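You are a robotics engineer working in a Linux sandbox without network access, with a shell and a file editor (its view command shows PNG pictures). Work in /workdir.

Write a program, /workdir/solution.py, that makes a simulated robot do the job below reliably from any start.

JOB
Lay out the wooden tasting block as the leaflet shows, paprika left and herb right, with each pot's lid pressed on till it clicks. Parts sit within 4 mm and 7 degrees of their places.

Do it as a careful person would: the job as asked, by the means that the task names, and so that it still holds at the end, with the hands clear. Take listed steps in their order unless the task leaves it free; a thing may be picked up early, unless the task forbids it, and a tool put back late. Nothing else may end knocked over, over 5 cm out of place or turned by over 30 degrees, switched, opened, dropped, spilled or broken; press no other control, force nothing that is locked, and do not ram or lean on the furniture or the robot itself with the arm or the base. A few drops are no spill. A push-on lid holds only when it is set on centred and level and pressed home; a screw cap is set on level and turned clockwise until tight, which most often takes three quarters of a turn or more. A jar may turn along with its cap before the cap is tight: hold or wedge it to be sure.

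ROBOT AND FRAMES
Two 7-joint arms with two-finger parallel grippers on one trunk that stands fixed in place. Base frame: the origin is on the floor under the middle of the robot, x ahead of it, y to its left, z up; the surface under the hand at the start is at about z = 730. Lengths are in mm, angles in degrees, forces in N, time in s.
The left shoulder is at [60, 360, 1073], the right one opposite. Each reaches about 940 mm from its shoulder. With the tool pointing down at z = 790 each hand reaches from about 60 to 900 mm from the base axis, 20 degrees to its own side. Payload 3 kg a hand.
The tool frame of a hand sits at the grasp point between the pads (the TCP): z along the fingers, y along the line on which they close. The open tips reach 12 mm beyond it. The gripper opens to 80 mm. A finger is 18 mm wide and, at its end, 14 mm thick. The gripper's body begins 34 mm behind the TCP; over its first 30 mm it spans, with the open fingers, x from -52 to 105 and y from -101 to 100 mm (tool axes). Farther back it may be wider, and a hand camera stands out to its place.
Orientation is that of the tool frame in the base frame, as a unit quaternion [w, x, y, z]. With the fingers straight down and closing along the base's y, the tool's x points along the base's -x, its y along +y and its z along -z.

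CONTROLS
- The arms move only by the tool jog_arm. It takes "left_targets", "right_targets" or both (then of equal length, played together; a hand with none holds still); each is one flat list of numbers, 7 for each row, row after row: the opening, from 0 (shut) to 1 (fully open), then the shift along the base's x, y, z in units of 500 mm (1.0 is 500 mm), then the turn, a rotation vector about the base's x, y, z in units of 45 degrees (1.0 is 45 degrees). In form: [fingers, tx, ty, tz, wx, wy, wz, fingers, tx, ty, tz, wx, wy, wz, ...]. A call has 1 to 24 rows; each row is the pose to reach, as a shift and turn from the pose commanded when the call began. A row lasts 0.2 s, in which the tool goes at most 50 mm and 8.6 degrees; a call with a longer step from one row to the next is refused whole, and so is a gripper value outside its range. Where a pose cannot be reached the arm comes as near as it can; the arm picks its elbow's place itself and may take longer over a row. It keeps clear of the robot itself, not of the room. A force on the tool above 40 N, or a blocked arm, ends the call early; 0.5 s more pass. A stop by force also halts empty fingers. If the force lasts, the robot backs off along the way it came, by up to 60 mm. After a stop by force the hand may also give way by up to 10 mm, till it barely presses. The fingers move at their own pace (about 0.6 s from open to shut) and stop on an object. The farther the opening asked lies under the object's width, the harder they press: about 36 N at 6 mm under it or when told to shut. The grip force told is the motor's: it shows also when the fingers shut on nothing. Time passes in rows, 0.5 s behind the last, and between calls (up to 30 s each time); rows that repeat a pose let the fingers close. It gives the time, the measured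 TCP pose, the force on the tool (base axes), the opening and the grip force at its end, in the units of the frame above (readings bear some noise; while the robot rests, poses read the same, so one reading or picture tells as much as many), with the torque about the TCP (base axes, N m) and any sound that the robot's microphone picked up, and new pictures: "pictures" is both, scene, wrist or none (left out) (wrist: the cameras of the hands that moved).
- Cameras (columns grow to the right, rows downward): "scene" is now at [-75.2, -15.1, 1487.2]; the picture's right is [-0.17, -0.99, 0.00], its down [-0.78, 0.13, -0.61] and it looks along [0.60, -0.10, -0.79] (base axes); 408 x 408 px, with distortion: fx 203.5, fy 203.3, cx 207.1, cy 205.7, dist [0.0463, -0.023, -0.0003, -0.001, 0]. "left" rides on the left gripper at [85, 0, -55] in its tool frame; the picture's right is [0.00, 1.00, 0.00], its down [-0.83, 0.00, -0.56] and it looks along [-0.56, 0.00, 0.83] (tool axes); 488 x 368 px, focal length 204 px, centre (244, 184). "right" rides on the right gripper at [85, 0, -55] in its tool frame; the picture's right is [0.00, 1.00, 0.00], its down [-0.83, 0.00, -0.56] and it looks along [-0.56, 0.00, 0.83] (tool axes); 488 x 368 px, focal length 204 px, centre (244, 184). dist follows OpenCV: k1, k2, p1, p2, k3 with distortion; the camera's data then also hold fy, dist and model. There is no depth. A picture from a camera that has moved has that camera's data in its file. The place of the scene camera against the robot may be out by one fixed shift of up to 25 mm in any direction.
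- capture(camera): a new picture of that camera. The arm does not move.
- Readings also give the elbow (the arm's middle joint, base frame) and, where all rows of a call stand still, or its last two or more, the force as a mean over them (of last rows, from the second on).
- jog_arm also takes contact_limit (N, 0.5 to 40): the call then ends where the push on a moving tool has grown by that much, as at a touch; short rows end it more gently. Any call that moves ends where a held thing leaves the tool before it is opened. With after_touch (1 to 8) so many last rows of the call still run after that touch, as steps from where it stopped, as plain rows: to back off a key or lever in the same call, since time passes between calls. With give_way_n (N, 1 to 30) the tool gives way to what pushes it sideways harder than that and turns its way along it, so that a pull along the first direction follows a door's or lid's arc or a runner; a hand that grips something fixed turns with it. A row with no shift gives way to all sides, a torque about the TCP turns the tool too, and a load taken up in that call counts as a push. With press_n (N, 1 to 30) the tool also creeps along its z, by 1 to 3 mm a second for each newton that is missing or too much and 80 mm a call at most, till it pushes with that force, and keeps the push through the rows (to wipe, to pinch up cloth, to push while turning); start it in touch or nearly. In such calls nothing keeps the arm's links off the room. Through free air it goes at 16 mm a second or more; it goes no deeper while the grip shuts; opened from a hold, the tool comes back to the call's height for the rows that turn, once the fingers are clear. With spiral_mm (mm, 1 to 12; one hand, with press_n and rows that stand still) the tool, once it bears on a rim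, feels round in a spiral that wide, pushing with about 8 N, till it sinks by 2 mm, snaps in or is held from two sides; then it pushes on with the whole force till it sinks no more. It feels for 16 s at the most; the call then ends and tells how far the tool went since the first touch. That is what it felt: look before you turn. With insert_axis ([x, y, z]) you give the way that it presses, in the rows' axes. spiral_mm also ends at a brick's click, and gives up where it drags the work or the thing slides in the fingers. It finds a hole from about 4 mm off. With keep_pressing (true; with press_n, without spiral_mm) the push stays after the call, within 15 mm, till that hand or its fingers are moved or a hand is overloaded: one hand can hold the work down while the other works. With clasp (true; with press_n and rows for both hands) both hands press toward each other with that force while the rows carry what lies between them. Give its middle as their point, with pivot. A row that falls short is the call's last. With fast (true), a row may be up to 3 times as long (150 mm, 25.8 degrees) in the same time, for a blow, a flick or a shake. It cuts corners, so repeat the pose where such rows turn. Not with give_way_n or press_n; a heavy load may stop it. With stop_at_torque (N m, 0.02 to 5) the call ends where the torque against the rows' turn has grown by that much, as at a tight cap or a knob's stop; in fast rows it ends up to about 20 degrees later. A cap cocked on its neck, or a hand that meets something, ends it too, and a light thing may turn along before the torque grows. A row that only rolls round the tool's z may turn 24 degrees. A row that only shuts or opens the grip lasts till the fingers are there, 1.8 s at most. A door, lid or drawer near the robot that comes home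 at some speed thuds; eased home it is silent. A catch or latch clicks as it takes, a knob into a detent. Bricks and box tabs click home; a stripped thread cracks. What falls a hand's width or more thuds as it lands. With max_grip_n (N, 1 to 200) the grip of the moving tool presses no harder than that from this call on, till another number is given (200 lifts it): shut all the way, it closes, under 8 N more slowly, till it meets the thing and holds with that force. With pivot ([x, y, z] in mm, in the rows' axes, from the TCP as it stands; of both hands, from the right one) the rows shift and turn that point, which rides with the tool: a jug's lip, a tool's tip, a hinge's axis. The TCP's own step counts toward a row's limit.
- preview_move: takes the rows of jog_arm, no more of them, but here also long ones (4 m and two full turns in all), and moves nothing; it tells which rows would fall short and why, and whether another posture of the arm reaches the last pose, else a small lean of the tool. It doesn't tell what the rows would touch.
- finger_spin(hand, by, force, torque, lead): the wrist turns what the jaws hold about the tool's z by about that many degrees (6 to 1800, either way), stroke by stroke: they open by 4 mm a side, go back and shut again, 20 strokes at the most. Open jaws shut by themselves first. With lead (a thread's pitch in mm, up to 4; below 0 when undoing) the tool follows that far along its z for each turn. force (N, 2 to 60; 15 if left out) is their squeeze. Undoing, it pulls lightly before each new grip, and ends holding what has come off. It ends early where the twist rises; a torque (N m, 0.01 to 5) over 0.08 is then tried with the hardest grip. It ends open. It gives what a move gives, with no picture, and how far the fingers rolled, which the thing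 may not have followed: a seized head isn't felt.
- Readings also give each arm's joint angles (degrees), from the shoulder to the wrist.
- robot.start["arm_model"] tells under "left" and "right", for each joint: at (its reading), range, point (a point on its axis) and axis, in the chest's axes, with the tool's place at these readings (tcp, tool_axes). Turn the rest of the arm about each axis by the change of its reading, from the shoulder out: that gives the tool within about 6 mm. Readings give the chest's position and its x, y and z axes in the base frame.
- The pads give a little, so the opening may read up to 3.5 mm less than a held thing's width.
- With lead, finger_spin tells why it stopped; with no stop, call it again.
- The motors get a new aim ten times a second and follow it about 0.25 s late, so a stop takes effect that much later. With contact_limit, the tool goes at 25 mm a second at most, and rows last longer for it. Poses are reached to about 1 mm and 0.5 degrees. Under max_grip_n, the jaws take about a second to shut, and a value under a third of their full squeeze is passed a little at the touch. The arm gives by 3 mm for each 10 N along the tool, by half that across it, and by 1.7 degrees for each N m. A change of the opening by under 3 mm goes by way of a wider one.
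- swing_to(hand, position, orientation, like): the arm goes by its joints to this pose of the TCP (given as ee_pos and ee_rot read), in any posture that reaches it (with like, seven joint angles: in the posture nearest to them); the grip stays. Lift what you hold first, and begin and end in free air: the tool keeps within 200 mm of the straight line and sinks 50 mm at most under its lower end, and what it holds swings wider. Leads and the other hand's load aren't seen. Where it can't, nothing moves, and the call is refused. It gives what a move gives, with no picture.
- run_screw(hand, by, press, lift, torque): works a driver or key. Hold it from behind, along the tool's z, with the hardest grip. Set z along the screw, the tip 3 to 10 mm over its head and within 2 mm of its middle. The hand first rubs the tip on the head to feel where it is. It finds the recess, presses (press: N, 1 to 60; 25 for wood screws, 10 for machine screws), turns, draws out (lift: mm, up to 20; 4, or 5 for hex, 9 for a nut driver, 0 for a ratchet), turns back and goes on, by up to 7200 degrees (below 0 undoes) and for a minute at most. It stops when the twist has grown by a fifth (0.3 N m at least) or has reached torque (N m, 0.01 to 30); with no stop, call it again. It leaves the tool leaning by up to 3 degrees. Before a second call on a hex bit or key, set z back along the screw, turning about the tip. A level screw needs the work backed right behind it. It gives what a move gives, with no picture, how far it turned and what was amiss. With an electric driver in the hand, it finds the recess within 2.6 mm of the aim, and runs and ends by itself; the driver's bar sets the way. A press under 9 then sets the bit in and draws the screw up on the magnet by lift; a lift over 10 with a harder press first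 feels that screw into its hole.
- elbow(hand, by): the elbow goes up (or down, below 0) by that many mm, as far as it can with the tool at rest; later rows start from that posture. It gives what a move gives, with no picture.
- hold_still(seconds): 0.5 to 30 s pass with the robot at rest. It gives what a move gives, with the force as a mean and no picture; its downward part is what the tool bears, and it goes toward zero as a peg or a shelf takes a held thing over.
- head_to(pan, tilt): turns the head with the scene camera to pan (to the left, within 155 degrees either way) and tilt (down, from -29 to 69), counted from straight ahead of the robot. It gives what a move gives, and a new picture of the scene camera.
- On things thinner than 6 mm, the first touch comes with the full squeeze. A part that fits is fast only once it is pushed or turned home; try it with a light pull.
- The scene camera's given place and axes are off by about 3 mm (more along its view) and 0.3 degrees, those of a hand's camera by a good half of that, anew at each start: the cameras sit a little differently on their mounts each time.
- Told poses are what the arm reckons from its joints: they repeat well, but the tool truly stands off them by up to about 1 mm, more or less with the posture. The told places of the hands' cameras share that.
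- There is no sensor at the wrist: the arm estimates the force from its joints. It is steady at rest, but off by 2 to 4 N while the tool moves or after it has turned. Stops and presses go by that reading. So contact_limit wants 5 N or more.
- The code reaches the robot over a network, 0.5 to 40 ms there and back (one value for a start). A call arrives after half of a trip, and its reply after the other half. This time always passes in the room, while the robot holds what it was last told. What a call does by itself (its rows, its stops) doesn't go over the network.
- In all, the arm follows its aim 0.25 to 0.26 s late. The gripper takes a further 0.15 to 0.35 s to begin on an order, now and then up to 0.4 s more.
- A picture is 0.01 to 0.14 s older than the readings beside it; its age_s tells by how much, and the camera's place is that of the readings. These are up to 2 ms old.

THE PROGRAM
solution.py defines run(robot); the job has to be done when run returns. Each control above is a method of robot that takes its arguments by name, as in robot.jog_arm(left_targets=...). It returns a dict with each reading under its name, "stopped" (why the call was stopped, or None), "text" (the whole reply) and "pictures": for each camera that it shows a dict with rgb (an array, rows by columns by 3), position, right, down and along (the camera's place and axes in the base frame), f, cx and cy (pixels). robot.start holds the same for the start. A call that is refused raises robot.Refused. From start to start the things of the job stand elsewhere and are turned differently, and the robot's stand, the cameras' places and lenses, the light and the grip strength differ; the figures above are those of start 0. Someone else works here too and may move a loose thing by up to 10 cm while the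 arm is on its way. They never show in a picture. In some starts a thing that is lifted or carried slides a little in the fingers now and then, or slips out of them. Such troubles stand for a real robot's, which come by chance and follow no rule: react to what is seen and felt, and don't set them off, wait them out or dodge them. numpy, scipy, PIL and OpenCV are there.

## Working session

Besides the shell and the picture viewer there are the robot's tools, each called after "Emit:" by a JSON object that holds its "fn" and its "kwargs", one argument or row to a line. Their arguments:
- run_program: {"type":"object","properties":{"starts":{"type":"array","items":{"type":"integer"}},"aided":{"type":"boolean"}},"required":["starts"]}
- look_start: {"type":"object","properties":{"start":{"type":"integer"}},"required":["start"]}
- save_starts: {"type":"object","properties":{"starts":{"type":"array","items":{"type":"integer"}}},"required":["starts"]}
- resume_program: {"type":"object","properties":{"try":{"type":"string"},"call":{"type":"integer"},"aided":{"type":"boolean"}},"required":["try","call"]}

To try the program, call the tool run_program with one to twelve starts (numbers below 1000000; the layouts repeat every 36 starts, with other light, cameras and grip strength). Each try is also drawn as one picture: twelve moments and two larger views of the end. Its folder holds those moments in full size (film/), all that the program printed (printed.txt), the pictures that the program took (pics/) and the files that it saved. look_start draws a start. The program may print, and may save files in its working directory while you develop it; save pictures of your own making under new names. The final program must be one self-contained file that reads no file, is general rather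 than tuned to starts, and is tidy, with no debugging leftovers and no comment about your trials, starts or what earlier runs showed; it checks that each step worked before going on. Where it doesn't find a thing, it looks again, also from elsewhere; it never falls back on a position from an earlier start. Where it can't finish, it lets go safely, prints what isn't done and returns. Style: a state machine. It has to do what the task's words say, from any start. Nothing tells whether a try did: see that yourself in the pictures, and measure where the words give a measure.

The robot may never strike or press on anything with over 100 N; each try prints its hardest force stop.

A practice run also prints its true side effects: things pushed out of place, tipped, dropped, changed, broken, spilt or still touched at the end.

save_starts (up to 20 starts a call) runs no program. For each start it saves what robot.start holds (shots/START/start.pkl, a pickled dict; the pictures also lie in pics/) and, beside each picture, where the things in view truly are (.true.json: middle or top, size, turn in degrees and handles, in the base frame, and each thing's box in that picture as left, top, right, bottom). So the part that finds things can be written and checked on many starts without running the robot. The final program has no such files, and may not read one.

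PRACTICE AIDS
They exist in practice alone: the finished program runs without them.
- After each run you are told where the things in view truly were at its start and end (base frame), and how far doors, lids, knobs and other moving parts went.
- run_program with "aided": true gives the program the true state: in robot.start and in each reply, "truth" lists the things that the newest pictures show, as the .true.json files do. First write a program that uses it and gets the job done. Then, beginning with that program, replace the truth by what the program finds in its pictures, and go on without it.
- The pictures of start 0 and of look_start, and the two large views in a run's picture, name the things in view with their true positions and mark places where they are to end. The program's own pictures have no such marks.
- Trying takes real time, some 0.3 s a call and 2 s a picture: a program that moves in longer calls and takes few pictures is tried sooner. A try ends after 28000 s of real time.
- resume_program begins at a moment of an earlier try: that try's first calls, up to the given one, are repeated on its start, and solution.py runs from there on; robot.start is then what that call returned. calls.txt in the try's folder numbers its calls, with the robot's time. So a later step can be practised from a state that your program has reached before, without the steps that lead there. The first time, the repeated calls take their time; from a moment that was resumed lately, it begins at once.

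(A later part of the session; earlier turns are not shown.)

```bash
cd /workdir; cat src/d_vision.py
```

```text
from a_geometry import *

UP = np.array([0, 0, 1.0])
GREY, BLUE, NOT_WOOD = np.full(3, 1 / 3), np.array([0, 0, 1.0]), np.array([-0.3, 0, 1.0])
NOT_FLAVOUR = {"paprika": np.array([-0.75, 1.0, 0]), "herb": np.array([1.0, -0.7, 0])}


@dataclass
class Edges:
    """Points on a thing's edges, in its frame. Each has the directions along and across the edge, the normal of
    a face that must be turned to the camera for it to show, and a mix of colours that rises across it."""
    points: np.ndarray
    along: np.ndarray
    across: np.ndarray
    facing: np.ndarray
    mix: np.ndarray

    def __post_init__(self):
        for name, values in vars(self).items():
            setattr(self, name, np.broadcast_to(values, self.points.shape))

    def __add__(self, other):
        return Edges(*map(np.vstack, zip(vars(self).values(), vars(other).values())))

    def __getitem__(self, chosen):
        return Edges(*(values[chosen] for values in vars(self).values()))

    def moved(self, pose):
        directions = (values @ pose[:3, :3].T for values in (self.along, self.across, self.facing))
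        return Edges(apply(pose, self.points), *directions, self.mix)


def circle(x, y, z, diameter, mix=GREY):
    angles = np.linspace(0, 2 * np.pi, int(np.clip(1.1 * diameter, 16, 44)), endpoint=False)
    outward = np.c_[np.cos(angles), np.sin(angles), np.zeros_like(angles)]
    return Edges(outward * diameter / 2 + [x, y, z], np.cross(UP, outward), outward, UP, mix)


def rectangle(x, y, width, length, spacing, mix=GREY):
    points, outward = [], []
    for normal, depth, breadth in ((np.array([1.0, 0, 0]), width, length), (np.array([0, 1.0, 0]), length, width)):
        count = int((breadth - 3) / spacing) + 1
        for side in (normal, -normal):
            for offset in (np.arange(count) - (count - 1) / 2) * spacing:
                points.append(np.array([x, y, 0]) + side * depth / 2 + np.cross(UP, side) * offset)
                outward.append(side)
    return Edges(np.array(points), np.cross(UP, outward), np.array(outward), UP, mix)


@dataclass
class Looks:
    """How a thing shows: the edges on its top that give it away, more that help to measure it, and the
    turn after which its top looks the same."""
    top: Edges
    edges: Edges
    symmetry: float


def slab_looks(size, openings, mix, symmetry):
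    """Dark openings, and an outline that stands out from the ground or is lighter than the wall below it."""
    outline = rectangle(0, 0, *size[:2], 5, mix)
    holes = [circle(x, y, 0, width) if width == length else rectangle(x, y, width, length, 5 if length > 20 else 2)
             for x, y, width, length in openings]
    sides = replace(outline, facing=-outline.across) + replace(outline, facing=outline.across - 0.1 * UP, mix=-GREY)
    return Looks(sum(holes, outline), sum(holes, sides), symmetry)


def pot_looks():
    """The dip inside its white rim, and the coloured band round the wall."""
    dip, upper, lower = circle(0, 0, 38, 39.5, BLUE), circle(0, 0, 28, 43.6, BLUE), circle(0, 0, 18, 43.6, BLUE)
    band = replace(upper, across=UP, facing=upper.across) + replace(lower, across=-UP, facing=lower.across)
    return Looks(dip, dip + band, 0)


def lid_looks(mix):
    """The top edge where the wall is turned away, and the foot where the wall shows."""
    top, foot = circle(0, 0, 11.5, 50, mix), circle(0, 0, 0, 51, mix)
    return Looks(top, replace(top, facing=-top.across) + replace(foot, facing=foot.across), 0)


LOOKS = {
    ("board", None): Looks(*[rectangle(0, 0, *BOARD_SIZE, 12, -NOT_WOOD)] * 2, 180),
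    ("block", None): slab_looks(BLOCK_SIZE, [(side * x, *rest) for kind in ("cracker", "sign", "spoon")
                                             for x, *rest in BLOCK_OPENINGS[kind] for side in (-1, 1)], NOT_WOOD, 360),
    ("holder", None): slab_looks(HOLDER_SIZE, sum(HOLDER_OPENINGS.values(), []), GREY, 360),
    **{("pot", flavour): pot_looks() for flavour in FLAVOURS},
    **{("lid", flavour): lid_looks(NOT_FLAVOUR[flavour]) for flavour in FLAVOURS},
}


def nudge(values):
    """A shift and a turn, given as six numbers, as a pose."""
    pose = shift(*values[:3])
    pose[:3, :3] = Rotation.from_rotvec(values[3:6], degrees=True).as_matrix()
    return pose


def tint_distances(rgb):
    """For each tint, how many pixels it is from anywhere in the picture to the nearest pixel of that tint."""
    colours = cv2.GaussianBlur(rgb, (0, 0), 0.6) + 10
    level, ratios = colours.mean(2), np.log(colours[..., [0, 2]] / colours[..., 1:2])
    white = (level > 60) & (colours.max(2) < 250) & (np.abs(ratios[..., 0] - 0.04) < 0.14) & (ratios[..., 1] > -0.26)
    cast, bright = (np.median(ratios[white], 0), np.percentile(level[white], 90)) if white.any() else (0, 255)
    red, blue = np.moveaxis(ratios - cast, -1, 0)
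    neutral = (np.abs(red) < 0.12) & (np.abs(blue) < 0.16)
    paprika = (red > 0.3) & (blue < -0.35) & (red - 0.35 * blue > 0.55)
    masks = {"paprika": paprika, "herb": (red < 0.05) & (red + blue < -0.3),
             "wood": (red > 0.08) & (blue < -0.15) & ~paprika,
             "dark": neutral & (level < 0.6 * bright), "white": neutral & (level > 0.35 * bright)}
    return {tint: cv2.distanceTransform((~mask).astype(np.uint8), cv2.DIST_L2, 3) for tint, mask in masks.items()}


class View:
    """A picture of a hand's camera. A solid is a box that hides things: its pose, low corner and high corner."""

    def __init__(self, picture, arm, solids):
        self.rgb = picture["rgb"].astype(np.float32)
        self.tints = tint_distances(self.rgb)
        self.focal, self.centre = picture["f"], np.array([picture["cx"], picture["cy"]]) - 0.5
        axes = Rotation.from_matrix(np.c_[picture["right"], picture["down"], picture["along"]])
        self.pose = nudge(np.r_[picture["position"], axes.as_rotvec(degrees=True)]) @ arm.mount
        self.arm, self.solids = arm, solids

    @property
    def eye(self):
        return self.pose[:3, 3]

    def remounted(self, mount):
        view = copy(self)
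        view.pose = self.pose @ mount
        return view

    def project(self, points):
        local = (points - self.eye) @ self.pose[:3, :3]
        return local[..., :2] / np.maximum(local[..., 2:], 1e-3) * self.focal + self.centre

    def sample(self, pixels):
        """The colours at a grid of pixel positions."""
        return cv2.remap(self.rgb, pixels.astype(np.float32), None, cv2.INTER_CUBIC, borderMode=cv2.BORDER_REPLICATE)

    def tint_gaps(self, points, tint):
        """How far, in mm across the line of sight, each point is from anything of this tint."""
        height, width = self.rgb.shape[:2]
        pixels = np.round(self.project(points)).astype(int)
        gaps = self.tints[tint][pixels[..., 1].clip(0, height - 1), pixels[..., 0].clip(0, width - 1)]
        return gaps * ((points - self.eye) @ self.pose[:3, 2]) / self.focal

    def sees(self, points, solids=()):
        pixels = self.project(points)
        seen = ((pixels > 4) & (pixels < np.array(self.rgb.shape[1::-1]) - 5)).all(1)
        for pose, low, high in [*self.solids, *solids]:
            eye = apply(inverse(pose), self.eye)
            rays = (points[seen] - self.eye) @ pose[:3, :3] + 1e-9
            a, b = (low - eye) / rays, (high - eye) / rays
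            enters, leaves = np.minimum(a, b).max(1), np.maximum(a, b).min(1)
            seen[seen] = (enters > leaves) | (enters > 1) | (leaves < 0)
        return seen

    def showing(self, edges, solids):
        return ((edges.facing * unit(self.eye - edges.points)).sum(1) > 0.03) & self.sees(edges.points, solids)

    def trace(self, edges, reach):
        """Look across each edge point, in quarters of a pixel out to reach: where it lies, the direction across,
        and how clearly the colours step up at each place (1 is just clear)."""
        pixels = self.project(edges.points)
        along = unit(self.project(edges.points + 0.1 * edges.along) - pixels)
        normals = along[:, ::-1] * [1, -1]
        normals *= np.sign(((self.project(edges.points + 0.1 * edges.across) - pixels) * normals).sum(1))[:, None]
        lines = pixels[:, None] + np.arange(-reach - 4, reach + 4.1, 0.25)[:, None] * normals[:, None]
        colours = sum(self.sample(lines + side * along[:, None]) for side in (-1, 0, 1)) / 3
        profiles = (colours * edges.mix[:, None]).sum(2)
        steps = gaussian_filter1d(profiles, 2.5, order=1) - 0.7 * gaussian_filter1d(profiles, 7, order=1).clip(0)
        level = gaussian_filter1d(colours.mean(2), 12)
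        return pixels, normals, (4 * steps / (0.8 + 0.02 * level))[:, 16:-16]


@dataclass
class Fit:
    """A thing's pose as the pictures show it. Of the edge points that should show, so many (count) and such
    a share (support) were found, and such a share in the last view; doubt is the uncertainty of its place."""
    pose: np.ndarray
    mount: np.ndarray
    count: int = 0
    support: float = 0.0
    last_support: float = 0.0
    doubt: float = np.inf


class Sighting:
    """The edges of a thing that some views should show, traced in their pictures."""

    def __init__(self, looks, pose, views, solids, reach):
        self.pose, self.views = pose, views
        edges = looks.edges.moved(pose)
        showing = [view.showing(edges, solids) for view in views]
        self.points = [looks.edges.points[chosen] for chosen in showing]
        traces = [view.trace(edges[chosen], reach) for view, chosen in zip(views, showing) if chosen.any()]
        nothing = np.zeros((0, 2)), np.zeros((0, 2)), np.zeros((0, int(8 * reach) + 1))
        self.pixels, self.normals, self.steps = map(np.vstack, zip(nothing, *traces))

    def slopes(self, count):
        """How far each point goes across its edge as the thing (six numbers) and the camera (six more) move."""
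        columns = []
        for step in np.eye(12)[:count] * 1e-3:
            pixels = np.vstack([view.remounted(nudge(step[6:])).project(apply(self.pose @ nudge(step), points))
                                for view, points in zip(self.views, self.points)])
            columns.append(((pixels - self.pixels) * self.normals).sum(1) / 1e-3)
        return np.stack(columns, 1)

    def peaks(self):
        """For each point, how far away the clearest step lies, and whether it is clear."""
        rows, places = np.arange(len(self.steps)), self.steps[:, 1:-1].argmax(1) + 1
        before, peak, after = (self.steps[rows, places + step] for step in (-1, 0, 1))
        places = places + 0.5 * np.clip((before - after) / (before - 2 * peak + after - 1e-9), -1, 1)
        return (places - self.steps.shape[1] // 2) / 4, peak >= np.maximum(np.maximum(before, after), 1)


def align(looks, pose, views, solids):
    """Of all poses within some millimetres and degrees, the one at which most edges are met."""
    sighting = Sighting(looks, pose, views, solids, 16)
    shifts, yaws = np.linspace(-9, 9, 25), np.linspace(-3, 3, 13) if looks.symmetry else [0.0]
    moves = np.stack(np.meshgrid(shifts, shifts, 0, 0, 0, yaws), -1).reshape(-1, 6).astype(np.float32)
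    scores = -0.05 * (moves[:, :2] ** 2).sum(1) - 0.3 * moves[:, 5] ** 2
    for slopes, steps in zip(sighting.slopes(6).astype(np.float32), sighting.steps):
        worth = np.r_[0, np.log(maximum_filter1d(steps, 3).clip(0.7, 8) / 0.7), 0]
        scores += worth.take((moves @ slopes * 4 + len(worth) / 2).astype(int), mode="clip")
    return pose @ nudge(moves[scores.argmax()])


ON_LEVEL = (6.0, 6.0, 0.01, 0.01, 0.01, 3.0)
MOUNT_PLAY = (1.5, 1.5, 3.0, 0.25, 0.25, 0.25)


def fit(looks, pose, views, solids=(), freedom=ON_LEVEL, reaches=(2, 1.5, 1.5)):
    """Move a pose until the thing's edges lie on those in the views. The freedom tells how far it is likely
    to be off; six more numbers let the camera move on its mount as well."""
    spread, start = np.array(freedom), align(looks, pose, views, solids)
    values = np.zeros(12)
    for reach in reaches:
        sighting = Sighting(looks, start @ nudge(values), [view.remounted(nudge(values[6:])) for view in views],
                            solids, reach)
        (misses, clear), slopes = sighting.peaks(), sighting.slopes(len(spread))
        if not clear.any():
            return Fit(pose, np.eye(4))
        for width in reach * np.array([1, 0.7, 0.5, 0.4, 0.4]):
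            weights = clear / (1 + (misses / width) ** 2) ** 2
            information = slopes.T @ (slopes * weights[:, None]) + np.diag(spread ** -2.0)
            step = np.linalg.solve(information, slopes.T @ (weights * misses) - values[:len(spread)] / spread ** 2)
            values[:len(spread)] += step
            misses = misses - slopes @ step
    met = clear & (np.abs(misses) < 0.8)
    last = met[len(met) - len(sighting.points[-1]):]
    doubt = np.sqrt(np.linalg.eigvalsh(np.linalg.inv(information)[:2, :2]).max())
    return Fit(start @ nudge(values), nudge(values[6:]), met.sum(), met.mean(), last.sum() / max(len(last), 1), doubt)


def search(looks, views, foot, area, count):
    """The likeliest poses of a thing at the height foot, within an area (low and high corner), from above."""
    top = looks.top
    cell = max(2.5, np.linalg.norm(top.points[:, :2], axis=1).max() / 45)
    radius = int(np.linalg.norm(top.points[:, :2], axis=1).max() / cell) + 2
    xs, ys = (np.arange(low - radius * cell, high + radius * cell, cell) for low, high in zip(*area))
    grid = np.stack(np.meshgrid(xs, ys, foot + top.points[0, 2], indexing="ij"), -1)[:, :, 0]
    rises, seen_by = np.zeros((2, len(xs), len(ys)), np.float32), 0
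    for view in views:
        seen = view.sees(grid.reshape(-1, 3)).reshape(grid.shape[:2])
        seen = cv2.erode(seen.astype(np.uint8), np.ones((3, 3), np.uint8))
        colours = cv2.GaussianBlur(view.sample(view.project(grid)), (0, 0), 0.8)
        rise = np.array(np.gradient(colours @ top.mix[0])) / (10 + colours.mean(2))
        rises += seen * rise / (np.linalg.norm(rise, axis=0) + 0.05)
        seen_by = seen_by + seen
    rises /= np.maximum(seen_by, 1) ** 0.75
    best, best_yaw = np.full(grid.shape[:2], -np.inf), np.zeros(grid.shape[:2])
    for yaw in np.arange(0, looks.symmetry or 1, 2.5):
        edges, kernels = top.moved(turn("z", yaw)), np.zeros((2, 2 * radius + 1, 2 * radius + 1), np.float32)
        rows, columns = np.round(edges.points[:, :2] / cell).astype(int).T + radius
        np.add.at(kernels, (slice(None), rows, columns), edges.across[:, :2].T)
        scores = sum(cv2.filter2D(*pair, borderType=cv2.BORDER_CONSTANT) for pair in zip(rises, (-1, -1), kernels))
        best, best_yaw = np.maximum(best, scores), np.where(scores > best, yaw, best_yaw)
    peaks = np.argwhere(best == maximum_filter(best, 9))
    peaks = peaks[((peaks >= radius) & (peaks < np.array(best.shape) - radius)).all(1)]
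    peaks = peaks[np.argsort(-best[tuple(peaks.T)])[:count]]
    return [planar(xs[i], ys[j], foot, best_yaw[i, j]) for i, j in peaks]
```

```bash
cd /workdir; cat src/e_scene.py src/c_plan.py
```

```text
from b_motion import *
from d_vision import *


def patch(width, length, z, spacing):
    xs, ys = (np.linspace(-side / 2, side / 2, int(side / spacing) + 1) for side in (width, length))
    return np.stack(np.meshgrid(xs, ys, z), -1).reshape(-1, 3)


# Points at which a thing has its own tint, which is its flavour where no other is named.
SKIN = {"board": patch(680, 280, 0, 30), "block": patch(245, 135, 0, 15), "holder": patch(160, 65, 0, 10),
        "pot": patch(24, 24, POT_HEIGHT, 4), "lid": np.vstack([cylinder_points(r, 10, 10) for r in (8, 15, 22)]),
        "cracker": np.vstack([patch(0, 48, 66, 2), *(patch(0, 52, z, 52) for z in range(36, 64, 4))]),
        "sign": POINTS["sign"][::2], "spoon": POINTS["spoon"][::2]}
TINT = {"board": "white", "block": "wood", "holder": "dark", "spoon": "wood"}
TABLE_AREA = (380.0, -650.0), (1000.0, 400.0)
MAY_LEAN = (6.0, 6.0, 6.0, 15.0, 15.0, 3.0)


@dataclass(eq=False)
class Thing:
    """A thing, with its pose in the frame of what carries it: another thing, a hand, or nothing."""
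    kind: str
    flavour: str | None
    local: np.ndarray
    carrier: object = None
    lost: bool = False

    def __str__(self):
        return f"{self.flavour or ''} {self.kind}".strip()

    @property
    def pose(self):
        return self.local if self.carrier is None else self.carrier.pose @ self.local

    def set_pose(self, pose):
        self.local = pose if self.carrier is None else inverse(self.carrier.pose) @ pose

    def put_on(self, carrier, local):
        self.carrier, self.local = carrier, local

    @property
    def held(self):
        return isinstance(self.carrier, Arm)

    @property
    def tint(self):
        return TINT.get(self.kind, self.flavour)

    @property
    def looks(self):
        return LOOKS[self.kind, self.flavour]

    @property
    def solids(self):
        margin = 2.5 * (self.kind in THIN + ROUND)
        return [(self.pose, np.array(low) - margin, np.array(high) + margin) for low, high in BOXES[self.kind]]


def area_around(pose, reach):
    return pose[:2, 3] - reach, pose[:2, 3] + reach


class Scene:
    """What is known of the things on the table."""

    def __init__(self):
        self.things = []
        self.board = self.block = None

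    def all(self, kind):
        return [thing for thing in self.things if thing.kind == kind]

    def others(self, *left_out):
        return [thing for thing in self.things if not (thing.lost or thing.held or thing in left_out)]

    def solids(self, thing):
        """What may hide a thing."""
        below = [thing.carrier] if thing.kind == "lid" else []
        return [solid for other in self.others(thing, *below) for solid in other.solids]

    def obstacles(self, *left_out):
        return np.vstack([apply(thing.pose, POINTS[thing.kind]) for thing in self.others(*left_out)])

    def inside_board(self, pose):
        """How far a place lies inside the board's edge."""
        return (np.array(BOARD_SIZE) / 2 - np.abs(apply(inverse(self.board.pose), pose[:3, 3])[:2])).min()

    def share(self, thing, views, tint=None):
        """The share of a thing that has the right tint, of all that is in sight and not before its like."""
        tint = tint or thing.tint
        if tint is None:
            return max(self.share(thing, views, flavour) for flavour in FLAVOURS)
        points, matches = apply(thing.pose, SKIN[thing.kind]), []
        alike = [solid for other in self.others(thing) if other.tint == tint and other.kind in THIN + ROUND
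                 for solid in other.solids] if thing.kind in THIN else []
        for view in views:
            seen = view.sees(points, self.solids(thing)) & view.sees(points + 90 * unit(points - view.eye), alike)
            matches += list(view.tint_gaps(points[seen], tint) < 2.5)
        return np.mean(matches) if len(matches) >= 10 else 0.0

    def try_at(self, thing, pose, views):
        """Fit a thing near a pose and leave it there; gives the fit, and how well it agrees with the views."""
        thing.set_pose(pose)
        solids = self.solids(thing)
        best = fit(thing.looks, pose, views, solids, MAY_LEAN if lean_of(pose) > 5 else ON_LEVEL)
        if thing.kind == "lid" and thing.carrier is None and best.support < 0.8:
            leaning = fit(thing.looks, best.pose, views, solids, MAY_LEAN, reaches=(8, 6, 4, 3, 2, 1.5, 1.5))
            best = leaning if leaning.support > best.support + 0.15 and leaning.pose[2, 3] > TABLE_Z - 3 else best
        thing.set_pose(best.pose)
        return best, best.support * self.share(thing, views) * (best.count >= 15)

    def measure(self, thing, views):
        """Refine the pose of a thing that should be about where it was; tells whether it is."""
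        before = thing.pose
        for recent in (views, views[-1:])[:len(views)]:
            found, agreement = self.try_at(thing, before, recent)
            if agreement > 0.5 and found.last_support > 0.5 and found.doubt < 1:
                return True
        thing.set_pose(before)
        return False

    def confirm(self, thing, views):
        """Whether a thing is where it is thought to be."""
        return self.share(thing, views) > 0.25 if thing.kind in THIN else self.measure(thing, views)

    def stances(self, thing, pose):
        """The poses that a thing may have where it shows from above."""
        if thing.kind in ROUND:
            inside = self.inside_board(pose)
            return [pose] * int(inside > -30) + [shift(z=TABLE_Z - BOARD_Z) @ pose] * int(-130 < inside < -15)
        if thing.kind == "board":
            return [pose if pose[0, 1] > 0 else pose @ turn("z", 180)]
        return [pose, pose @ turn("z", 180)]

    def find(self, thing, views, area):
        """Look for a thing, with what it carries, anywhere in an area; tells whether it was found."""
        before, rated = thing.local, []
        load = [part for part in self.others() if part.carrier is thing]
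        foot = {"block": BOARD_Z + BLOCK_SIZE[2], "holder": BOARD_Z + HOLDER_SIZE[2]}.get(thing.kind, BOARD_Z)
        taken = [other.pose for other in self.others(thing) if other.kind in (thing.kind, *ROUND) and other.carrier is None]
        for pose in search(thing.looks, views, foot, area, 2 if thing.kind in ("board", "block") else 8):
            if all(distance(pose, other) > 35 for other in taken):
                for stance in self.stances(thing, pose):
                    agreement = self.try_at(thing, stance, views)[1]
                    if load and agreement > 0.2:
                        agreement *= np.sqrt(np.mean([self.share(part, views) for part in load]))
                    rated.append((agreement, thing.local))
        agreement, local = max(rated, key=lambda item: item[0], default=(0, None))
        thing.lost = agreement < {"board": 0.2, "lid": 0.55, "pot": 0.3}.get(thing.kind, 0.4)
        thing.local = before if thing.lost else local
        return not thing.lost

    def find_again(self, thing, views, places, area):
        """Look for a lost thing at the places where it may be seated, and then anywhere in an area."""
        last = thing.pose
        for carrier, local in [(place.carrier, place.local) for place in places]:
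            thing.put_on(carrier, local)
            if self.confirm(thing, views):
                thing.lost = False
                return True
        thing.put_on(None, last)
        return thing.kind not in THIN and self.find(thing, views, area)

    def add(self, kind, flavour, views):
        """Look for one more thing of the set; a holder comes full, and its parts' tints tell their flavours."""
        thing = Thing(kind, flavour, np.eye(4))
        parts = [Thing(part, None, shift(x, y, -DEPTH[kind]), thing)
                 for part, openings in HOLDER_OPENINGS.items() for x, y, *_ in openings if kind == "holder"]
        self.things += [thing, *parts]
        self.find(thing, views, TABLE_AREA)
        for part in parts:
            if part.kind != "spoon" and not thing.lost:
                part.flavour = max(FLAVOURS, key=lambda tint: self.share(part, views, tint))
            part.lost = thing.lost or self.share(part, views) < 0.25
        return thing

    def find_block(self, views):
        self.things = []
        self.block = self.add("block", None, views)
        return not self.block.lost

    def take_stock(self, views):
        """Look for everything else; tells whether the set is complete."""
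        self.things = [self.block]
        self.board = self.add("board", None, views)
        for kind, flavours in (("holder", (None, None)), ("lid", FLAVOURS), ("pot", FLAVOURS)):
            for flavour in flavours:
                self.add(kind, flavour, views)
        found = Counter((thing.kind, thing.flavour) for thing in self.others())
        return not self.board.lost and all(
            found[kind, flavour] == (3 if kind == "cracker" else 1)
            for kind, flavour in STEPS if kind != "spoon") and found["spoon", None] == 2
from e_scene import *

# Per kind: the height of the grasp point over the foot, and the openings to take hold, when held and to let go.
GRASP_HEIGHT = {"cracker": 59.0, "sign": 56.0, "spoon": 60.0, "pot": 33.0, "lid": 13.5}
OPEN_TO_TAKE = {"cracker": 13.0, "sign": 16.0, "spoon": 22.0, "pot": 58.0, "lid": 64.0}
OPEN_HOLDING = {"cracker": (1.0, 5.0), "sign": (1.5, 6.0), "spoon": (3.0, 10.0), "pot": (40.0, 46.0), "lid": (47.0, 53.0)}
OPEN_TO_LEAVE = {"cracker": 10.0, "sign": 12.0, "spoon": 17.0, "pot": 52.0, "lid": 58.0}


@dataclass(eq=False)
class Place:
    """Where a part is to stand, in the frame of the thing that takes it (the board, to set it down a while)."""
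    kind: str
    flavour: str | None
    carrier: Thing
    local: np.ndarray
    tries: int = 0

    @property
    def pose(self):
        return self.carrier.pose @ self.local

    @property
    def depth(self):
        return DEPTH.get(self.carrier.kind, 0.0)

    def takes(self, part):
        return part.kind == self.kind and part.flavour in (self.flavour, None)


def leaflet_places(scene):
    """The places of all parts, in the leaflet's order."""
    places = []
    for kind, flavour in STEPS:
        if kind == "lid":
            pot = next(pot for pot in scene.all("pot") if pot.flavour == flavour)
            places.append(Place(kind, flavour, pot, shift(z=POT_HEIGHT - DEPTH["pot"])))
        else:
            side = -1 if flavour == "paprika" else 1
            places += [Place(kind, flavour, scene.block, shift(side * x, y, -DEPTH["block"]))
                       for x, y, *_ in BLOCK_OPENINGS[kind]]
    return places


@dataclass
class Transfer:
    """One hand takes a part to a place, with the tool at grasp in the part's frame, and spins it on the way."""
    cost: float
    arm: object = None
    part: Thing = None
    place: Place = None
    grasp: np.ndarray = None
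    spin: float = 0.0

    @property
    def take(self):
        return self.part.pose @ self.grasp

    @property
    def put(self):
        return self.place.pose @ turn("z", self.spin) @ self.grasp


def grasps(kind):
    """Ways to hold an upright part, the plainest first, each with what its oddness costs."""
    found = []
    if kind in ROUND:
        for tilt in (0, 8, -8, 16, -16, 24, -24, 32, -32, 40, -40, 46, -46, 52, -52):
            lean = np.radians(abs(tilt))
            tips = 12 * np.cos(lean) + 9.5 * np.sin(lean) - 12 if kind == "lid" else 0.0
            offsets = [(0, 0), (4, 0)] + [(0, 6)] * (abs(tilt) > 30) + [(4, 6), (5, 9)] * (kind == "pot" and abs(tilt) > 35)
            for up, back in offsets:
                pose = tool_pose((-back * np.sign(tilt), 0, GRASP_HEIGHT[kind] + tips + up), 0, tilt)
                found.append((abs(tilt) + 2 * up + 1.5 * back, pose))
    else:
        asides = {"cracker": (0, 12, -12), "sign": (0, 9, -9), "spoon": (0,)}[kind]
        for yaw in (90, 270) if kind == "cracker" else (0, 180):
            for tilt in (0, 8, -8, 16, -16, 23, -23, 30, -30, 36, -36):
                for up in (0, 4, 8):
                    for aside in asides:
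                        pose = turn("z", yaw) @ tool_pose((aside, 0, GRASP_HEIGHT[kind] + up), 0, tilt)
                        found.append((abs(tilt) + 1.5 * up + abs(aside), pose))
    return sorted(found, key=lambda item: item[0])


GRASPS = {kind: grasps(kind) for kind in THIN + ROUND}


def pose_cost(arm, pose, opening, obstacles):
    """What it costs to bring the tool down to a pose; infinity where it would not get there untouched."""
    if arm.kinematics.spare_reach(pose) < 3:
        return np.inf
    fingers, body = gripper_gaps(pose, opening, obstacles, BOARD_Z)
    if fingers < 2 or body < 4:
        return np.inf
    return max(0.0, 4 - fingers) * 2 + max(0.0, 14 - body) * 1.5 + arm.kinematics.strain(pose)


def best_spin(arm, grasp, pose, spins, opening, obstacles):
    """The cheapest of some spins (None for any) that make no difference to a part at a pose, and its cost."""
    ahead = np.degrees(np.arctan2(*(pose[:2, 3] - arm.kinematics.shoulder[:2])[::-1]))
    stride = 5 if lean_of(grasp) < 145 else 15
    spins = spins or [(0.0, ahead - tool_angles(pose @ grasp)[0] + spin) for spin in range(0, 360, stride)]
    best = np.inf, None
    options = [(extra + 0.02 * abs(wrap(tool_angles(pose @ turn("z", spin) @ grasp)[0] - ahead)), spin)
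               for extra, spin in spins]
    for extra, spin in sorted(options):
        if extra < best[0]:
            cost = extra + pose_cost(arm, pose @ turn("z", spin) @ grasp, opening, obstacles)
            if cost < best[0]:
                best = cost, spin
    return best


def near(points, pose):
    return points[np.linalg.norm(points[:, :2] - pose[:2, 3], axis=1) < 200]


def spins_to_take(part):
    """A round part may be taken from any side, but a leaning one only by its two level sides."""
    if part.kind in THIN:
        return [(0.0, 0)]
    downhill = np.degrees(np.arctan2(part.pose[2, 1], part.pose[2, 0]))
    return None if lean_of(part.pose) < 8 else [(0.0, downhill), (0.0, downhill + 180)]


def spins_to_leave(kind):
    return None if kind in ROUND else [(0.0, 0)] + [(40.0, 180)] * (kind == "cracker")


def plan_direct(arms, part, place, obstacles, limit=np.inf):
    """The cheapest way to take a part to a place in one go; one without an arm if none is under the limit."""
    at_start, at_goal = near(obstacles, part.pose), near(obstacles, place.pose)
    best = Transfer(limit)
    for oddness, grasp in GRASPS[part.kind]:
        for arm in arms:
            cost = oddness + 3 * arm.parked
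            if cost < best.cost:
                taking, first = best_spin(arm, grasp, part.pose, spins_to_take(part), OPEN_TO_TAKE[part.kind], at_start)
                if cost + taking < best.cost:
                    leaving, last = best_spin(arm, grasp, place.pose, spins_to_leave(part.kind),
                                              OPEN_TO_LEAVE[part.kind], at_goal)
                    if cost + taking + leaving < best.cost:
                        best = Transfer(cost + taking + leaving, arm, part, place, turn("z", first) @ grasp, last - first)
    return best


def plan_onward(transfer, places, obstacles):
    """The way to the first of some places that a part reaches in the hand that holds it, or None."""
    for place in places:
        cost, spin = best_spin(transfer.arm, transfer.grasp, place.pose, spins_to_leave(place.kind),
                               OPEN_TO_LEAVE[place.kind], near(obstacles, place.pose))
        if cost < np.inf:
            return replace(transfer, cost=cost, place=place, spin=spin)
    return None


def resting_places(scene, arms, part):
    """Free spots for a round part on the board and just before it, first those that both hands reach best."""
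    obstacles = scene.obstacles(part)
    spots = [shift(x, y) for x, y, _ in patch(BOARD_SIZE[0] - 80, BOARD_SIZE[1] - 70, 0, 35)]
    spots += [shift(x, -BOARD_SIZE[1] / 2 - 50, TABLE_Z - BOARD_Z) for x in np.linspace(-280, 280, 9)]
    places = [Place(part.kind, part.flavour, scene.board, spot) for spot in spots]
    places = [place for place in places if np.linalg.norm(obstacles[:, :2] - place.pose[:2, 3], axis=1).min() > 42]
    return sorted(places, key=lambda place: -min(arm.kinematics.spare_reach(tool_pose(place.pose[:3, 3])) for arm in arms))


def plan(scene, arms, part, place):
    """The next transfer that brings a part to its place: straight there, or to a rest where it is easier to take."""
    obstacles = scene.obstacles(part)
    level = lean_of(part.pose) < 8 or part.kind in THIN
    best = plan_direct(arms, part, place, obstacles) if level else Transfer(np.inf)
    if part.kind in ROUND and best.cost > 45:
        for rest in resting_places(scene, arms, part)[:16]:
            onward = plan_direct(arms, Thing(part.kind, part.flavour, rest.pose), place, obstacles, best.cost - 25)
            if onward.arm:
                first = plan_direct(arms, part, rest, obstacles, 2 * (best.cost - 25 - onward.cost))
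                if first.arm:
                    best = replace(first, cost=first.cost / 2 + 25 + onward.cost)
    return best
```

```bash
cd /workdir; cat src/f_job.py; cat tmp/dev.py
```

```text
from c_plan import *


# ---------------------------------------------------------------------------------------------- the job

class State(Enum):
    WAKE = auto()
    SURVEY = auto()
    CALIBRATE = auto()
    TAKE_STOCK = auto()
    CHOOSE = auto()
    SEEK = auto()
    APPROACH = auto()
    GRASP = auto()
    CARRY = auto()
    INSERT = auto()
    PRESS_LID = auto()
    DIVERT = auto()
    RELEASE = auto()
    INSPECT = auto()
    RECOVER = auto()
    FINISH = auto()
    DONE = auto()


# Rounds of views over the whole table: the hand, and its place and yaw.
SURVEYS = [[("left", (620, 140, 1000), 0), ("right", (620, -130, 1000), 0), ("right", (620, -380, 1000), 0)],
           [("left", (580, 230, 980), -25), ("left", (620, 0, 980), 0), ("right", (620, -250, 980), 0),
            ("right", (580, -470, 980), 25)],
           [("left", (520, 150, 1040), 10), ("left", (660, 60, 960), -30), ("right", (660, -260, 960), 30),
            ("right", (520, -350, 1040), -10)]]
# Offsets at which a part is tried over its opening, one after the other.
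OFFSETS = [(0, 0), (0, 0), (0, 1.6), (0, -1.6), (1.4, 0), (-1.4, 0), (0, 3.2), (0, -3.2), (2.8, 0), (-2.8, 0)]
MOST_TRIES, MOST_SEARCHES, MOST_SETBACKS = 6, 3, 20


class Job:
    """The state machine. Each state is a method that takes one step, checks it and gives the next state."""

    def __init__(self, robot):
        self.body = Body(robot)
        self.arms = list(self.body.arms.values())
        self.scene = Scene()
        self.views, self.places = [], []
        self.transfer = None
        self.homes, self.clicked = {}, set()
        self.visits, self.searches = Counter(), Counter()

    def run(self):
        state = State.WAKE
        while state is not State.DONE:
            self.visits[state] += 1
            try:
                state = getattr(self, state.name.lower())()
            except Setback as setback:
                print(f"{state.name}: {setback}")
                state = State.RECOVER if self.visits[State.RECOVER] < MOST_SETBACKS + 5 else State.DONE
        self.report()

    # ------------------------------------------------------------------------------------------ looking

    def use(self, arm):
        """Only one arm is over the table at a time."""
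        for other in self.arms:
            if other is not arm and not other.parked:
                other.travel(other.parking)

    def look(self, arm):
        picture = self.body.call("capture", camera=arm.name)["pictures"][arm.name]
        low, high, fingers = gripper_boxes(arm.opening)
        solids = [(arm.pose, a - 1, b + 1) for a, b in zip(low[:fingers + 1], high[:fingers + 1])]
        return View(picture, arm, solids + (self.held.solids if self.held else []))

    def look_from(self, stations):
        views = []
        for arm, pose in stations:
            self.use(arm)
            arm.travel(pose)
            views.append(self.look(arm))
        return views

    def look_around(self, thing, arm=None):
        """Three views of a thing, from the hand that holds a part, or else from the nearer one."""
        nearer = max(self.arms, key=lambda arm: arm.kinematics.spare_reach(tool_pose(thing.pose[:3, 3])) - 60 * arm.parked)
        arm = self.held.carrier if self.held else arm or nearer
        return self.look_from([(arm, pose) for pose in arm.vantages(thing.pose)])

    def look_over_table(self, round_number):
        stations = [(self.body.arms[name], tool_pose(position, yaw, -15))
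                    for name, position, yaw in SURVEYS[round_number % len(SURVEYS)]]
        return self.look_from([(arm, pose) for arm, pose in stations if not self.held or arm is self.held.carrier])

    # ------------------------------------------------------------------------------------------ what is where

    @property
    def held(self):
        return next((thing for thing in self.scene.things if thing.held), None)

    def occupant(self, place):
        return next((part for part in self.scene.others() if part.kind == place.kind
                     and part.carrier is place.carrier and distance(part.pose, place.pose) < 4), None)

    def is_done(self, place):
        part = self.occupant(place)
        return part is not None and (part.kind != "lid" or part in self.clicked)

    def spare_parts(self, place):
        placed = [self.occupant(other) for other in self.places if self.is_done(other)]
        return [part for part in self.scene.others(*placed) if place.takes(part)]

    def missing(self):
        return [thing for thing in self.scene.things if thing.lost and self.searches[thing] < MOST_SEARCHES]

    # ------------------------------------------------------------------------------------------ getting ready

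    def wake(self):
        for arm in self.arms:
            arm.set_opening(80.0)
            arm.unfold()
            arm.travel(arm.parking)
        return State.SURVEY

    def survey(self):
        if self.visits[State.SURVEY] > 2 * len(SURVEYS):
            return State.FINISH
        self.views = self.look_over_table(self.visits[State.SURVEY] - 1)
        return State.CALIBRATE if self.scene.find_block(self.views) else State.SURVEY

    def calibrate(self):
        """Find how each hand's camera sits on its mount, from the block's edges seen from three sides."""
        block = self.scene.block
        for arm in reversed(self.arms):
            views = self.look_around(block, arm)
            found = fit(block.looks, block.pose, views, (), ON_LEVEL + MOUNT_PLAY, reaches=(6, 4, 3, 1.5, 1.5))
            if found.support < 0.6:
                return State.SURVEY
            block.set_pose(found.pose)
            arm.mount = arm.mount @ found.mount
            self.views = [view.remounted(found.mount) if view.arm is arm else view for view in self.views]
        return State.TAKE_STOCK

    def take_stock(self):
        if not self.scene.take_stock(self.views):
            return State.SURVEY
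        self.places = leaflet_places(self.scene)
        self.homes = {part: Place(part.kind, part.flavour, part.carrier, part.local)
                      for part in self.scene.things if part.carrier}
        return State.CHOOSE

    # ------------------------------------------------------------------------------------------ one part

    def choose(self):
        """Plan for the leaflet's first place that is still open."""
        if self.missing():
            return State.SEEK
        for place in self.places:
            ready = place.carrier.carrier is not None if place.kind == "lid" else True
            if ready and not (self.is_done(place) or place.carrier.lost or place.tries >= MOST_TRIES):
                place.tries += 1
                plans = [plan(self.scene, self.arms, part, place) for part in self.spare_parts(place)]
                self.transfer = min(plans, key=lambda transfer: transfer.cost, default=Transfer(np.inf))
                if self.transfer.arm:
                    return State.APPROACH
                place.tries = MOST_TRIES
        return State.INSPECT

    def seek(self):
        """Look for a lost thing near where it was, and then all over the table."""
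        thing = self.missing()[0]
        self.searches[thing] += 1
        seats = [place for place in [self.homes.get(thing), *self.places]
                 if place and place.takes(thing) and not self.occupant(place)]
        views = self.look_around(thing)
        if not self.scene.find_again(thing, views, seats, area_around(thing.pose, 150)):
            views += self.look_over_table(self.searches[thing] - 1)
            self.scene.find_again(thing, views, seats, TABLE_AREA)
        if not thing.lost:
            self.searches[thing] -= 0.75
        return State.SEEK if self.missing() else State.DIVERT if self.held else State.CHOOSE

    def watch(self, arm, goal, height, things):
        """Come down to a height over a goal, measuring some things on the way; tells whether they kept still."""
        poses, views = [thing.pose for thing in things], []
        arm.travel(arm.above(goal()))
        for lower in (False, True):
            if lower:
                arm.go(shift(z=height) @ goal(), 15)
            views.append(self.look(arm))
            for thing, pose in zip(things, poses):
                thing.lost = not self.scene.measure(thing, views)
                if thing.lost or distance(thing.pose, pose) > 6 or (
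                        thing.kind not in ROUND and np.linalg.norm(rotation_between(thing.pose, pose)) > 3):
                    return False
        return True

    def approach(self):
        arm, part = self.transfer.arm, self.transfer.part
        self.use(arm)
        arm.set_opening(OPEN_TO_TAKE[part.kind])
        anchor = part.carrier if part.kind in THIN else part
        return State.GRASP if self.watch(arm, lambda: self.transfer.take, 45, [anchor]) else State.CHOOSE

    def grasp(self):
        arm, part = self.transfer.arm, self.transfer.part
        part.lost = True
        arm.go(shift(z=30) @ self.transfer.take, 8)
        arm.go(self.transfer.take, 4, contact_limit=8)
        arm.set_opening(0.0)
        if not holds(arm, part):
            raise Setback(f"the fingers did not close on the {part}")
        part.lost = False
        part.put_on(arm, inverse(self.transfer.grasp))
        arm.go(shift(z=25) @ arm.aim, 8)
        arm.rise(arm.TRAVEL_Z)
        return State.CARRY

    def carry(self):
        arm, place = self.transfer.arm, self.transfer.place
        targets = {"pot": [self.scene.block, place.carrier], "board": []}.get(place.carrier.kind, [place.carrier])
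        steady = self.watch(arm, lambda: self.transfer.put, place.depth + 14, targets)
        if not holds(arm, self.transfer.part):
            raise Setback(f"the {self.transfer.part} slipped out")
        if not steady:
            return State.SEEK if self.missing() else State.DIVERT
        return State.PRESS_LID if place.carrier.kind == "pot" else State.INSERT

    def insert(self):
        """Lower the part till it bears. If that is on the rim, lift it and try a little to the side."""
        arm, place = self.transfer.arm, self.transfer.place
        lift = place.depth + 8
        for number, offset in enumerate(OFFSETS if place.depth else OFFSETS[:1]):
            if number == 1:
                self.scene.measure(place.carrier, [self.look(arm)])
            put = place.pose @ shift(*offset) @ inverse(place.pose) @ self.transfer.put
            arm.go(shift(z=lift) @ put, 6)
            left = arm.touch(put, 8)
            if left < 11.5:
                return State.RELEASE
            lift = left + 5
            arm.go(shift(z=lift) @ put, 4)
        place.tries += 2
        raise Setback(f"the {self.transfer.part} did not go in")

    def press_lid(self):
        """Set the lid on, let it find the rim if it sits high, and press harder and harder till it clicks."""
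        arm, put, clicks = self.transfer.arm, self.transfer.put, self.body.clicks
        arm.go(shift(z=self.transfer.place.depth + 8) @ put, 6)
        if arm.touch(put, 8) > 3 and self.body.clicks == clicks:
            arm.jog([arm.aim] * 2, press_n=18, spiral_mm=4, insert_axis=[0, 0, -1])
        for force in (16, 22, 30):
            if self.body.clicks == clicks:
                arm.touch(arm.pose, force, step=1.0)
        if self.body.clicks == clicks:
            raise Setback(f"the {self.transfer.part} did not click")
        self.clicked.add(self.transfer.part)
        return State.RELEASE

    def divert(self):
        """Plan anew with a part in the hand: on to its place, else back home, else down on the board."""
        part, goal = self.held, self.transfer.place
        goal.tries += 1
        places = [goal, self.homes.get(part), *resting_places(self.scene, [self.transfer.arm], part)]
        usable = [place for place in places if place and place.tries < MOST_TRIES and not place.carrier.lost]
        transfer = plan_onward(self.transfer, usable, self.scene.obstacles())
        if transfer is None:
            return State.FINISH
        self.transfer = transfer
        return State.CARRY

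    def release(self):
        arm, part, place = self.transfer.arm, self.transfer.part, self.transfer.place
        arm.set_opening(OPEN_TO_LEAVE[part.kind])
        part.put_on(*((place.carrier, place.local) if place.depth else (None, place.pose)))
        arm.go(shift(z=45) @ arm.aim, 10)
        views = [self.look(arm)]
        if place.depth:
            self.scene.measure(place.carrier.carrier or place.carrier, views)
        part.lost = not self.scene.confirm(part, views)
        arm.rise(arm.TRAVEL_Z)
        return State.CHOOSE

    # ------------------------------------------------------------------------------------------ ending

    def recover(self):
        """After a setback: take the hand out of the way, and carry on from what it holds."""
        if not self.places:
            return State.WAKE if self.visits[State.RECOVER] < 4 else State.FINISH
        part = self.held
        if part and not holds(part.carrier, part):
            part.put_on(None, part.pose)
            part.lost = True
        for arm in self.arms:
            if arm.aim[2, 3] < arm.TRAVEL_Z - 3:
                if not part and arm.asked_opening == 0:
                    arm.set_opening(OPEN_TO_TAKE[self.transfer.part.kind])
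                arm.rise(arm.TRAVEL_Z, 10)
        if self.visits[State.RECOVER] > MOST_SETBACKS:
            return State.FINISH
        return State.DIVERT if self.held else State.CHOOSE

    def inspect(self):
        """Look the block over from three sides; whatever is not in its place is sought and put there."""
        if self.visits[State.INSPECT] > 3:
            return State.FINISH
        block = self.scene.block
        views = self.look_around(block)
        block.lost = not self.scene.measure(block, views)
        parts = [part for part in map(self.occupant, self.places) if part and not block.lost]
        for part in parts:
            covered = any(other.carrier is part for other in parts)
            part.lost = not (covered or self.scene.confirm(part, views))
        return State.CHOOSE if self.missing() else State.FINISH

    def finish(self):
        """Set down what is still in a hand, and take both hands away."""
        part = self.held
        if part:
            arm = part.carrier
            for _ in range(3):
                if arm.line(shift(z=-65) @ arm.aim, 4, contact_limit=8)["stopped"]:
                    break
            arm.set_opening(OPEN_TO_LEAVE[part.kind])
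            part.put_on(None, part.pose)
        for arm in self.arms:
            if not arm.parked:
                arm.travel(arm.parking)
        return State.DONE

    def report(self):
        undone = Counter(f"{place.flavour} {place.kind}" for place in self.places if not self.is_done(place))
        if not self.places:
            print("Not done: the set was not found complete, so nothing was laid out.")
        elif undone:
            print("Not done:", ", ".join(f"{count} x {name}" for name, count in undone.items()))
        else:
            print("Done: every part is in its place, and both lids clicked.")


def holds(arm, part):
    low, high = OPEN_HOLDING[part.kind]
    return low < arm.opening < high


def run(robot):
    Job(robot).run()
import pickle, time, traceback
LOG, CALLS, NOTES = [], [], []
CUR = {'state': '', 'job': None}
def note(*a):
    j = CUR['job']
    NOTES.append('%6.1f #%d ' % (j.body.reading['time_s'], len(CALLS)) + ' '.join(str(x) for x in a))
def fmt(p):
    return '(%.1f %.1f %.1f y%.1f l%.1f)' % (*p[:3, 3], yaw_of(p), lean_of(p))
class Proxy:
    def __init__(s, r): s._r = r; s.start = r.start; s.Refused = r.Refused
    def __getattr__(s, n):
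        f = getattr(s._r, n)
        def g(**k):
            r = f(**k); CALLS.append((n, k, {a: b for a, b in r.items() if a not in ('pictures', 'truth')}))
            if n == 'capture':
                P = dict(r['pictures'][k['camera']]); j = CUR['job']
                P['tag'] = CUR['state']; P['truth'] = r.get('truth'); P['t'] = j.body.reading['time_s']; P['call'] = len(CALLS)
                if k['camera'] != 'scene':
                    arm = j.body.arms[k['camera']]
                    P['ee'] = arm.pose[:3, 3]; P['R'] = arm.pose[:3, :3]; P['opening'] = arm.opening; P['hand'] = arm.name; P['mount'] = arm.mount
                    P['things'] = [(t.kind, t.flavour, t.pose, t.lost, t.held, j.scene.things.index(t.carrier) if t.carrier in j.scene.things else None) for t in j.scene.things]
                LOG.append(P)
            if r.get('heard'): note('  HEARD', r['heard'])
            if r.get('stopped') and 'as much as was asked' not in r['stopped']: note('  STOPPED', r['stopped'])
            return r
        return g
def _wrap_state(name):
    f = getattr(Job, name)
    def g(self):
        t = self.transfer
        CUR['state'] = name + (' %s' % t.part if t and t.part and name not in ('choose', 'inspect', 'seek', 'finish') else '')
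        note(CUR['state'].upper(), 'pic', len(LOG))
        try: r = f(self)
        except Setback as e:
            note('  SETBACK', e); raise
        if name in ('choose', 'divert') and r.name in ('APPROACH', 'CARRY'):
            t = self.transfer
            note('  plan', t.part, t.arm.name, 'cost %.0f' % t.cost, 'tilt %.0f' % tool_angles(t.take)[1], 'from', fmt(t.part.pose), 'to', t.place.carrier, fmt(t.place.pose), 'spin %.0f' % t.spin)
        if name == 'calibrate':
            for a in self.arms: note('  mount', a.name, np.round(a.mount[:3, 3], 2), np.round(rotation_between(np.eye(4), a.mount), 2))
        if name in ('take_stock', 'seek'):
            for t in self.scene.things:
                if t.carrier is None or t.lost: note('   ', t, fmt(t.pose), 'LOST' * bool(t.lost))
        return r
    setattr(Job, name, g)
for _s in State:
    if _s.name != 'DONE': _wrap_state(_s.name.lower())
_try_at = Scene.try_at
def _ta(self, thing, pose, views):
    r = _try_at(self, thing, pose, views)
    if not CUR['state'].startswith(('survey', 'take_stock')):
        d = inverse(pose) @ r[0].pose
        note('    fit', thing, len(views), 'n%d s%.2f l%.2f d%.2f a%.2f' % (r[0].count, r[0].support, r[0].last_support, r[0].doubt, r[1]), 'move %.1f %.1f %.2f' % (d[0, 3], d[1, 3], yaw_of(d)), fmt(r[0].pose))
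    return r
Scene.try_at = _ta
_confirm = Scene.confirm
def _cf(self, thing, views):
    r = _confirm(self, thing, views)
    if thing.kind in THIN: note('    confirm', thing, r, '%.2f' % self.share(thing, views))
    return r
Scene.confirm = _cf
_touch = Arm.touch
def _tc(self, goal, force, step=2.5):
    r = _touch(self, goal, force, step); note('    touch', force, 'left %.1f' % r, 'op', self.opening); return r
Arm.touch = _tc
def run(robot):
    t0 = time.process_time()
    job = Job(Proxy(robot)); CUR['job'] = job
    try: job.run()
    except Exception:
        print(traceback.format_exc()[-900:])
    finally:
        note('END cpu %.0f' % (time.process_time() - t0))
        open('notes.txt', 'w').write('\n'.join(NOTES) + '\n')
        pickle.dump(LOG, open('log.pkl', 'wb')); pickle.dump(CALLS, open('calls.pkl', 'wb'))
```

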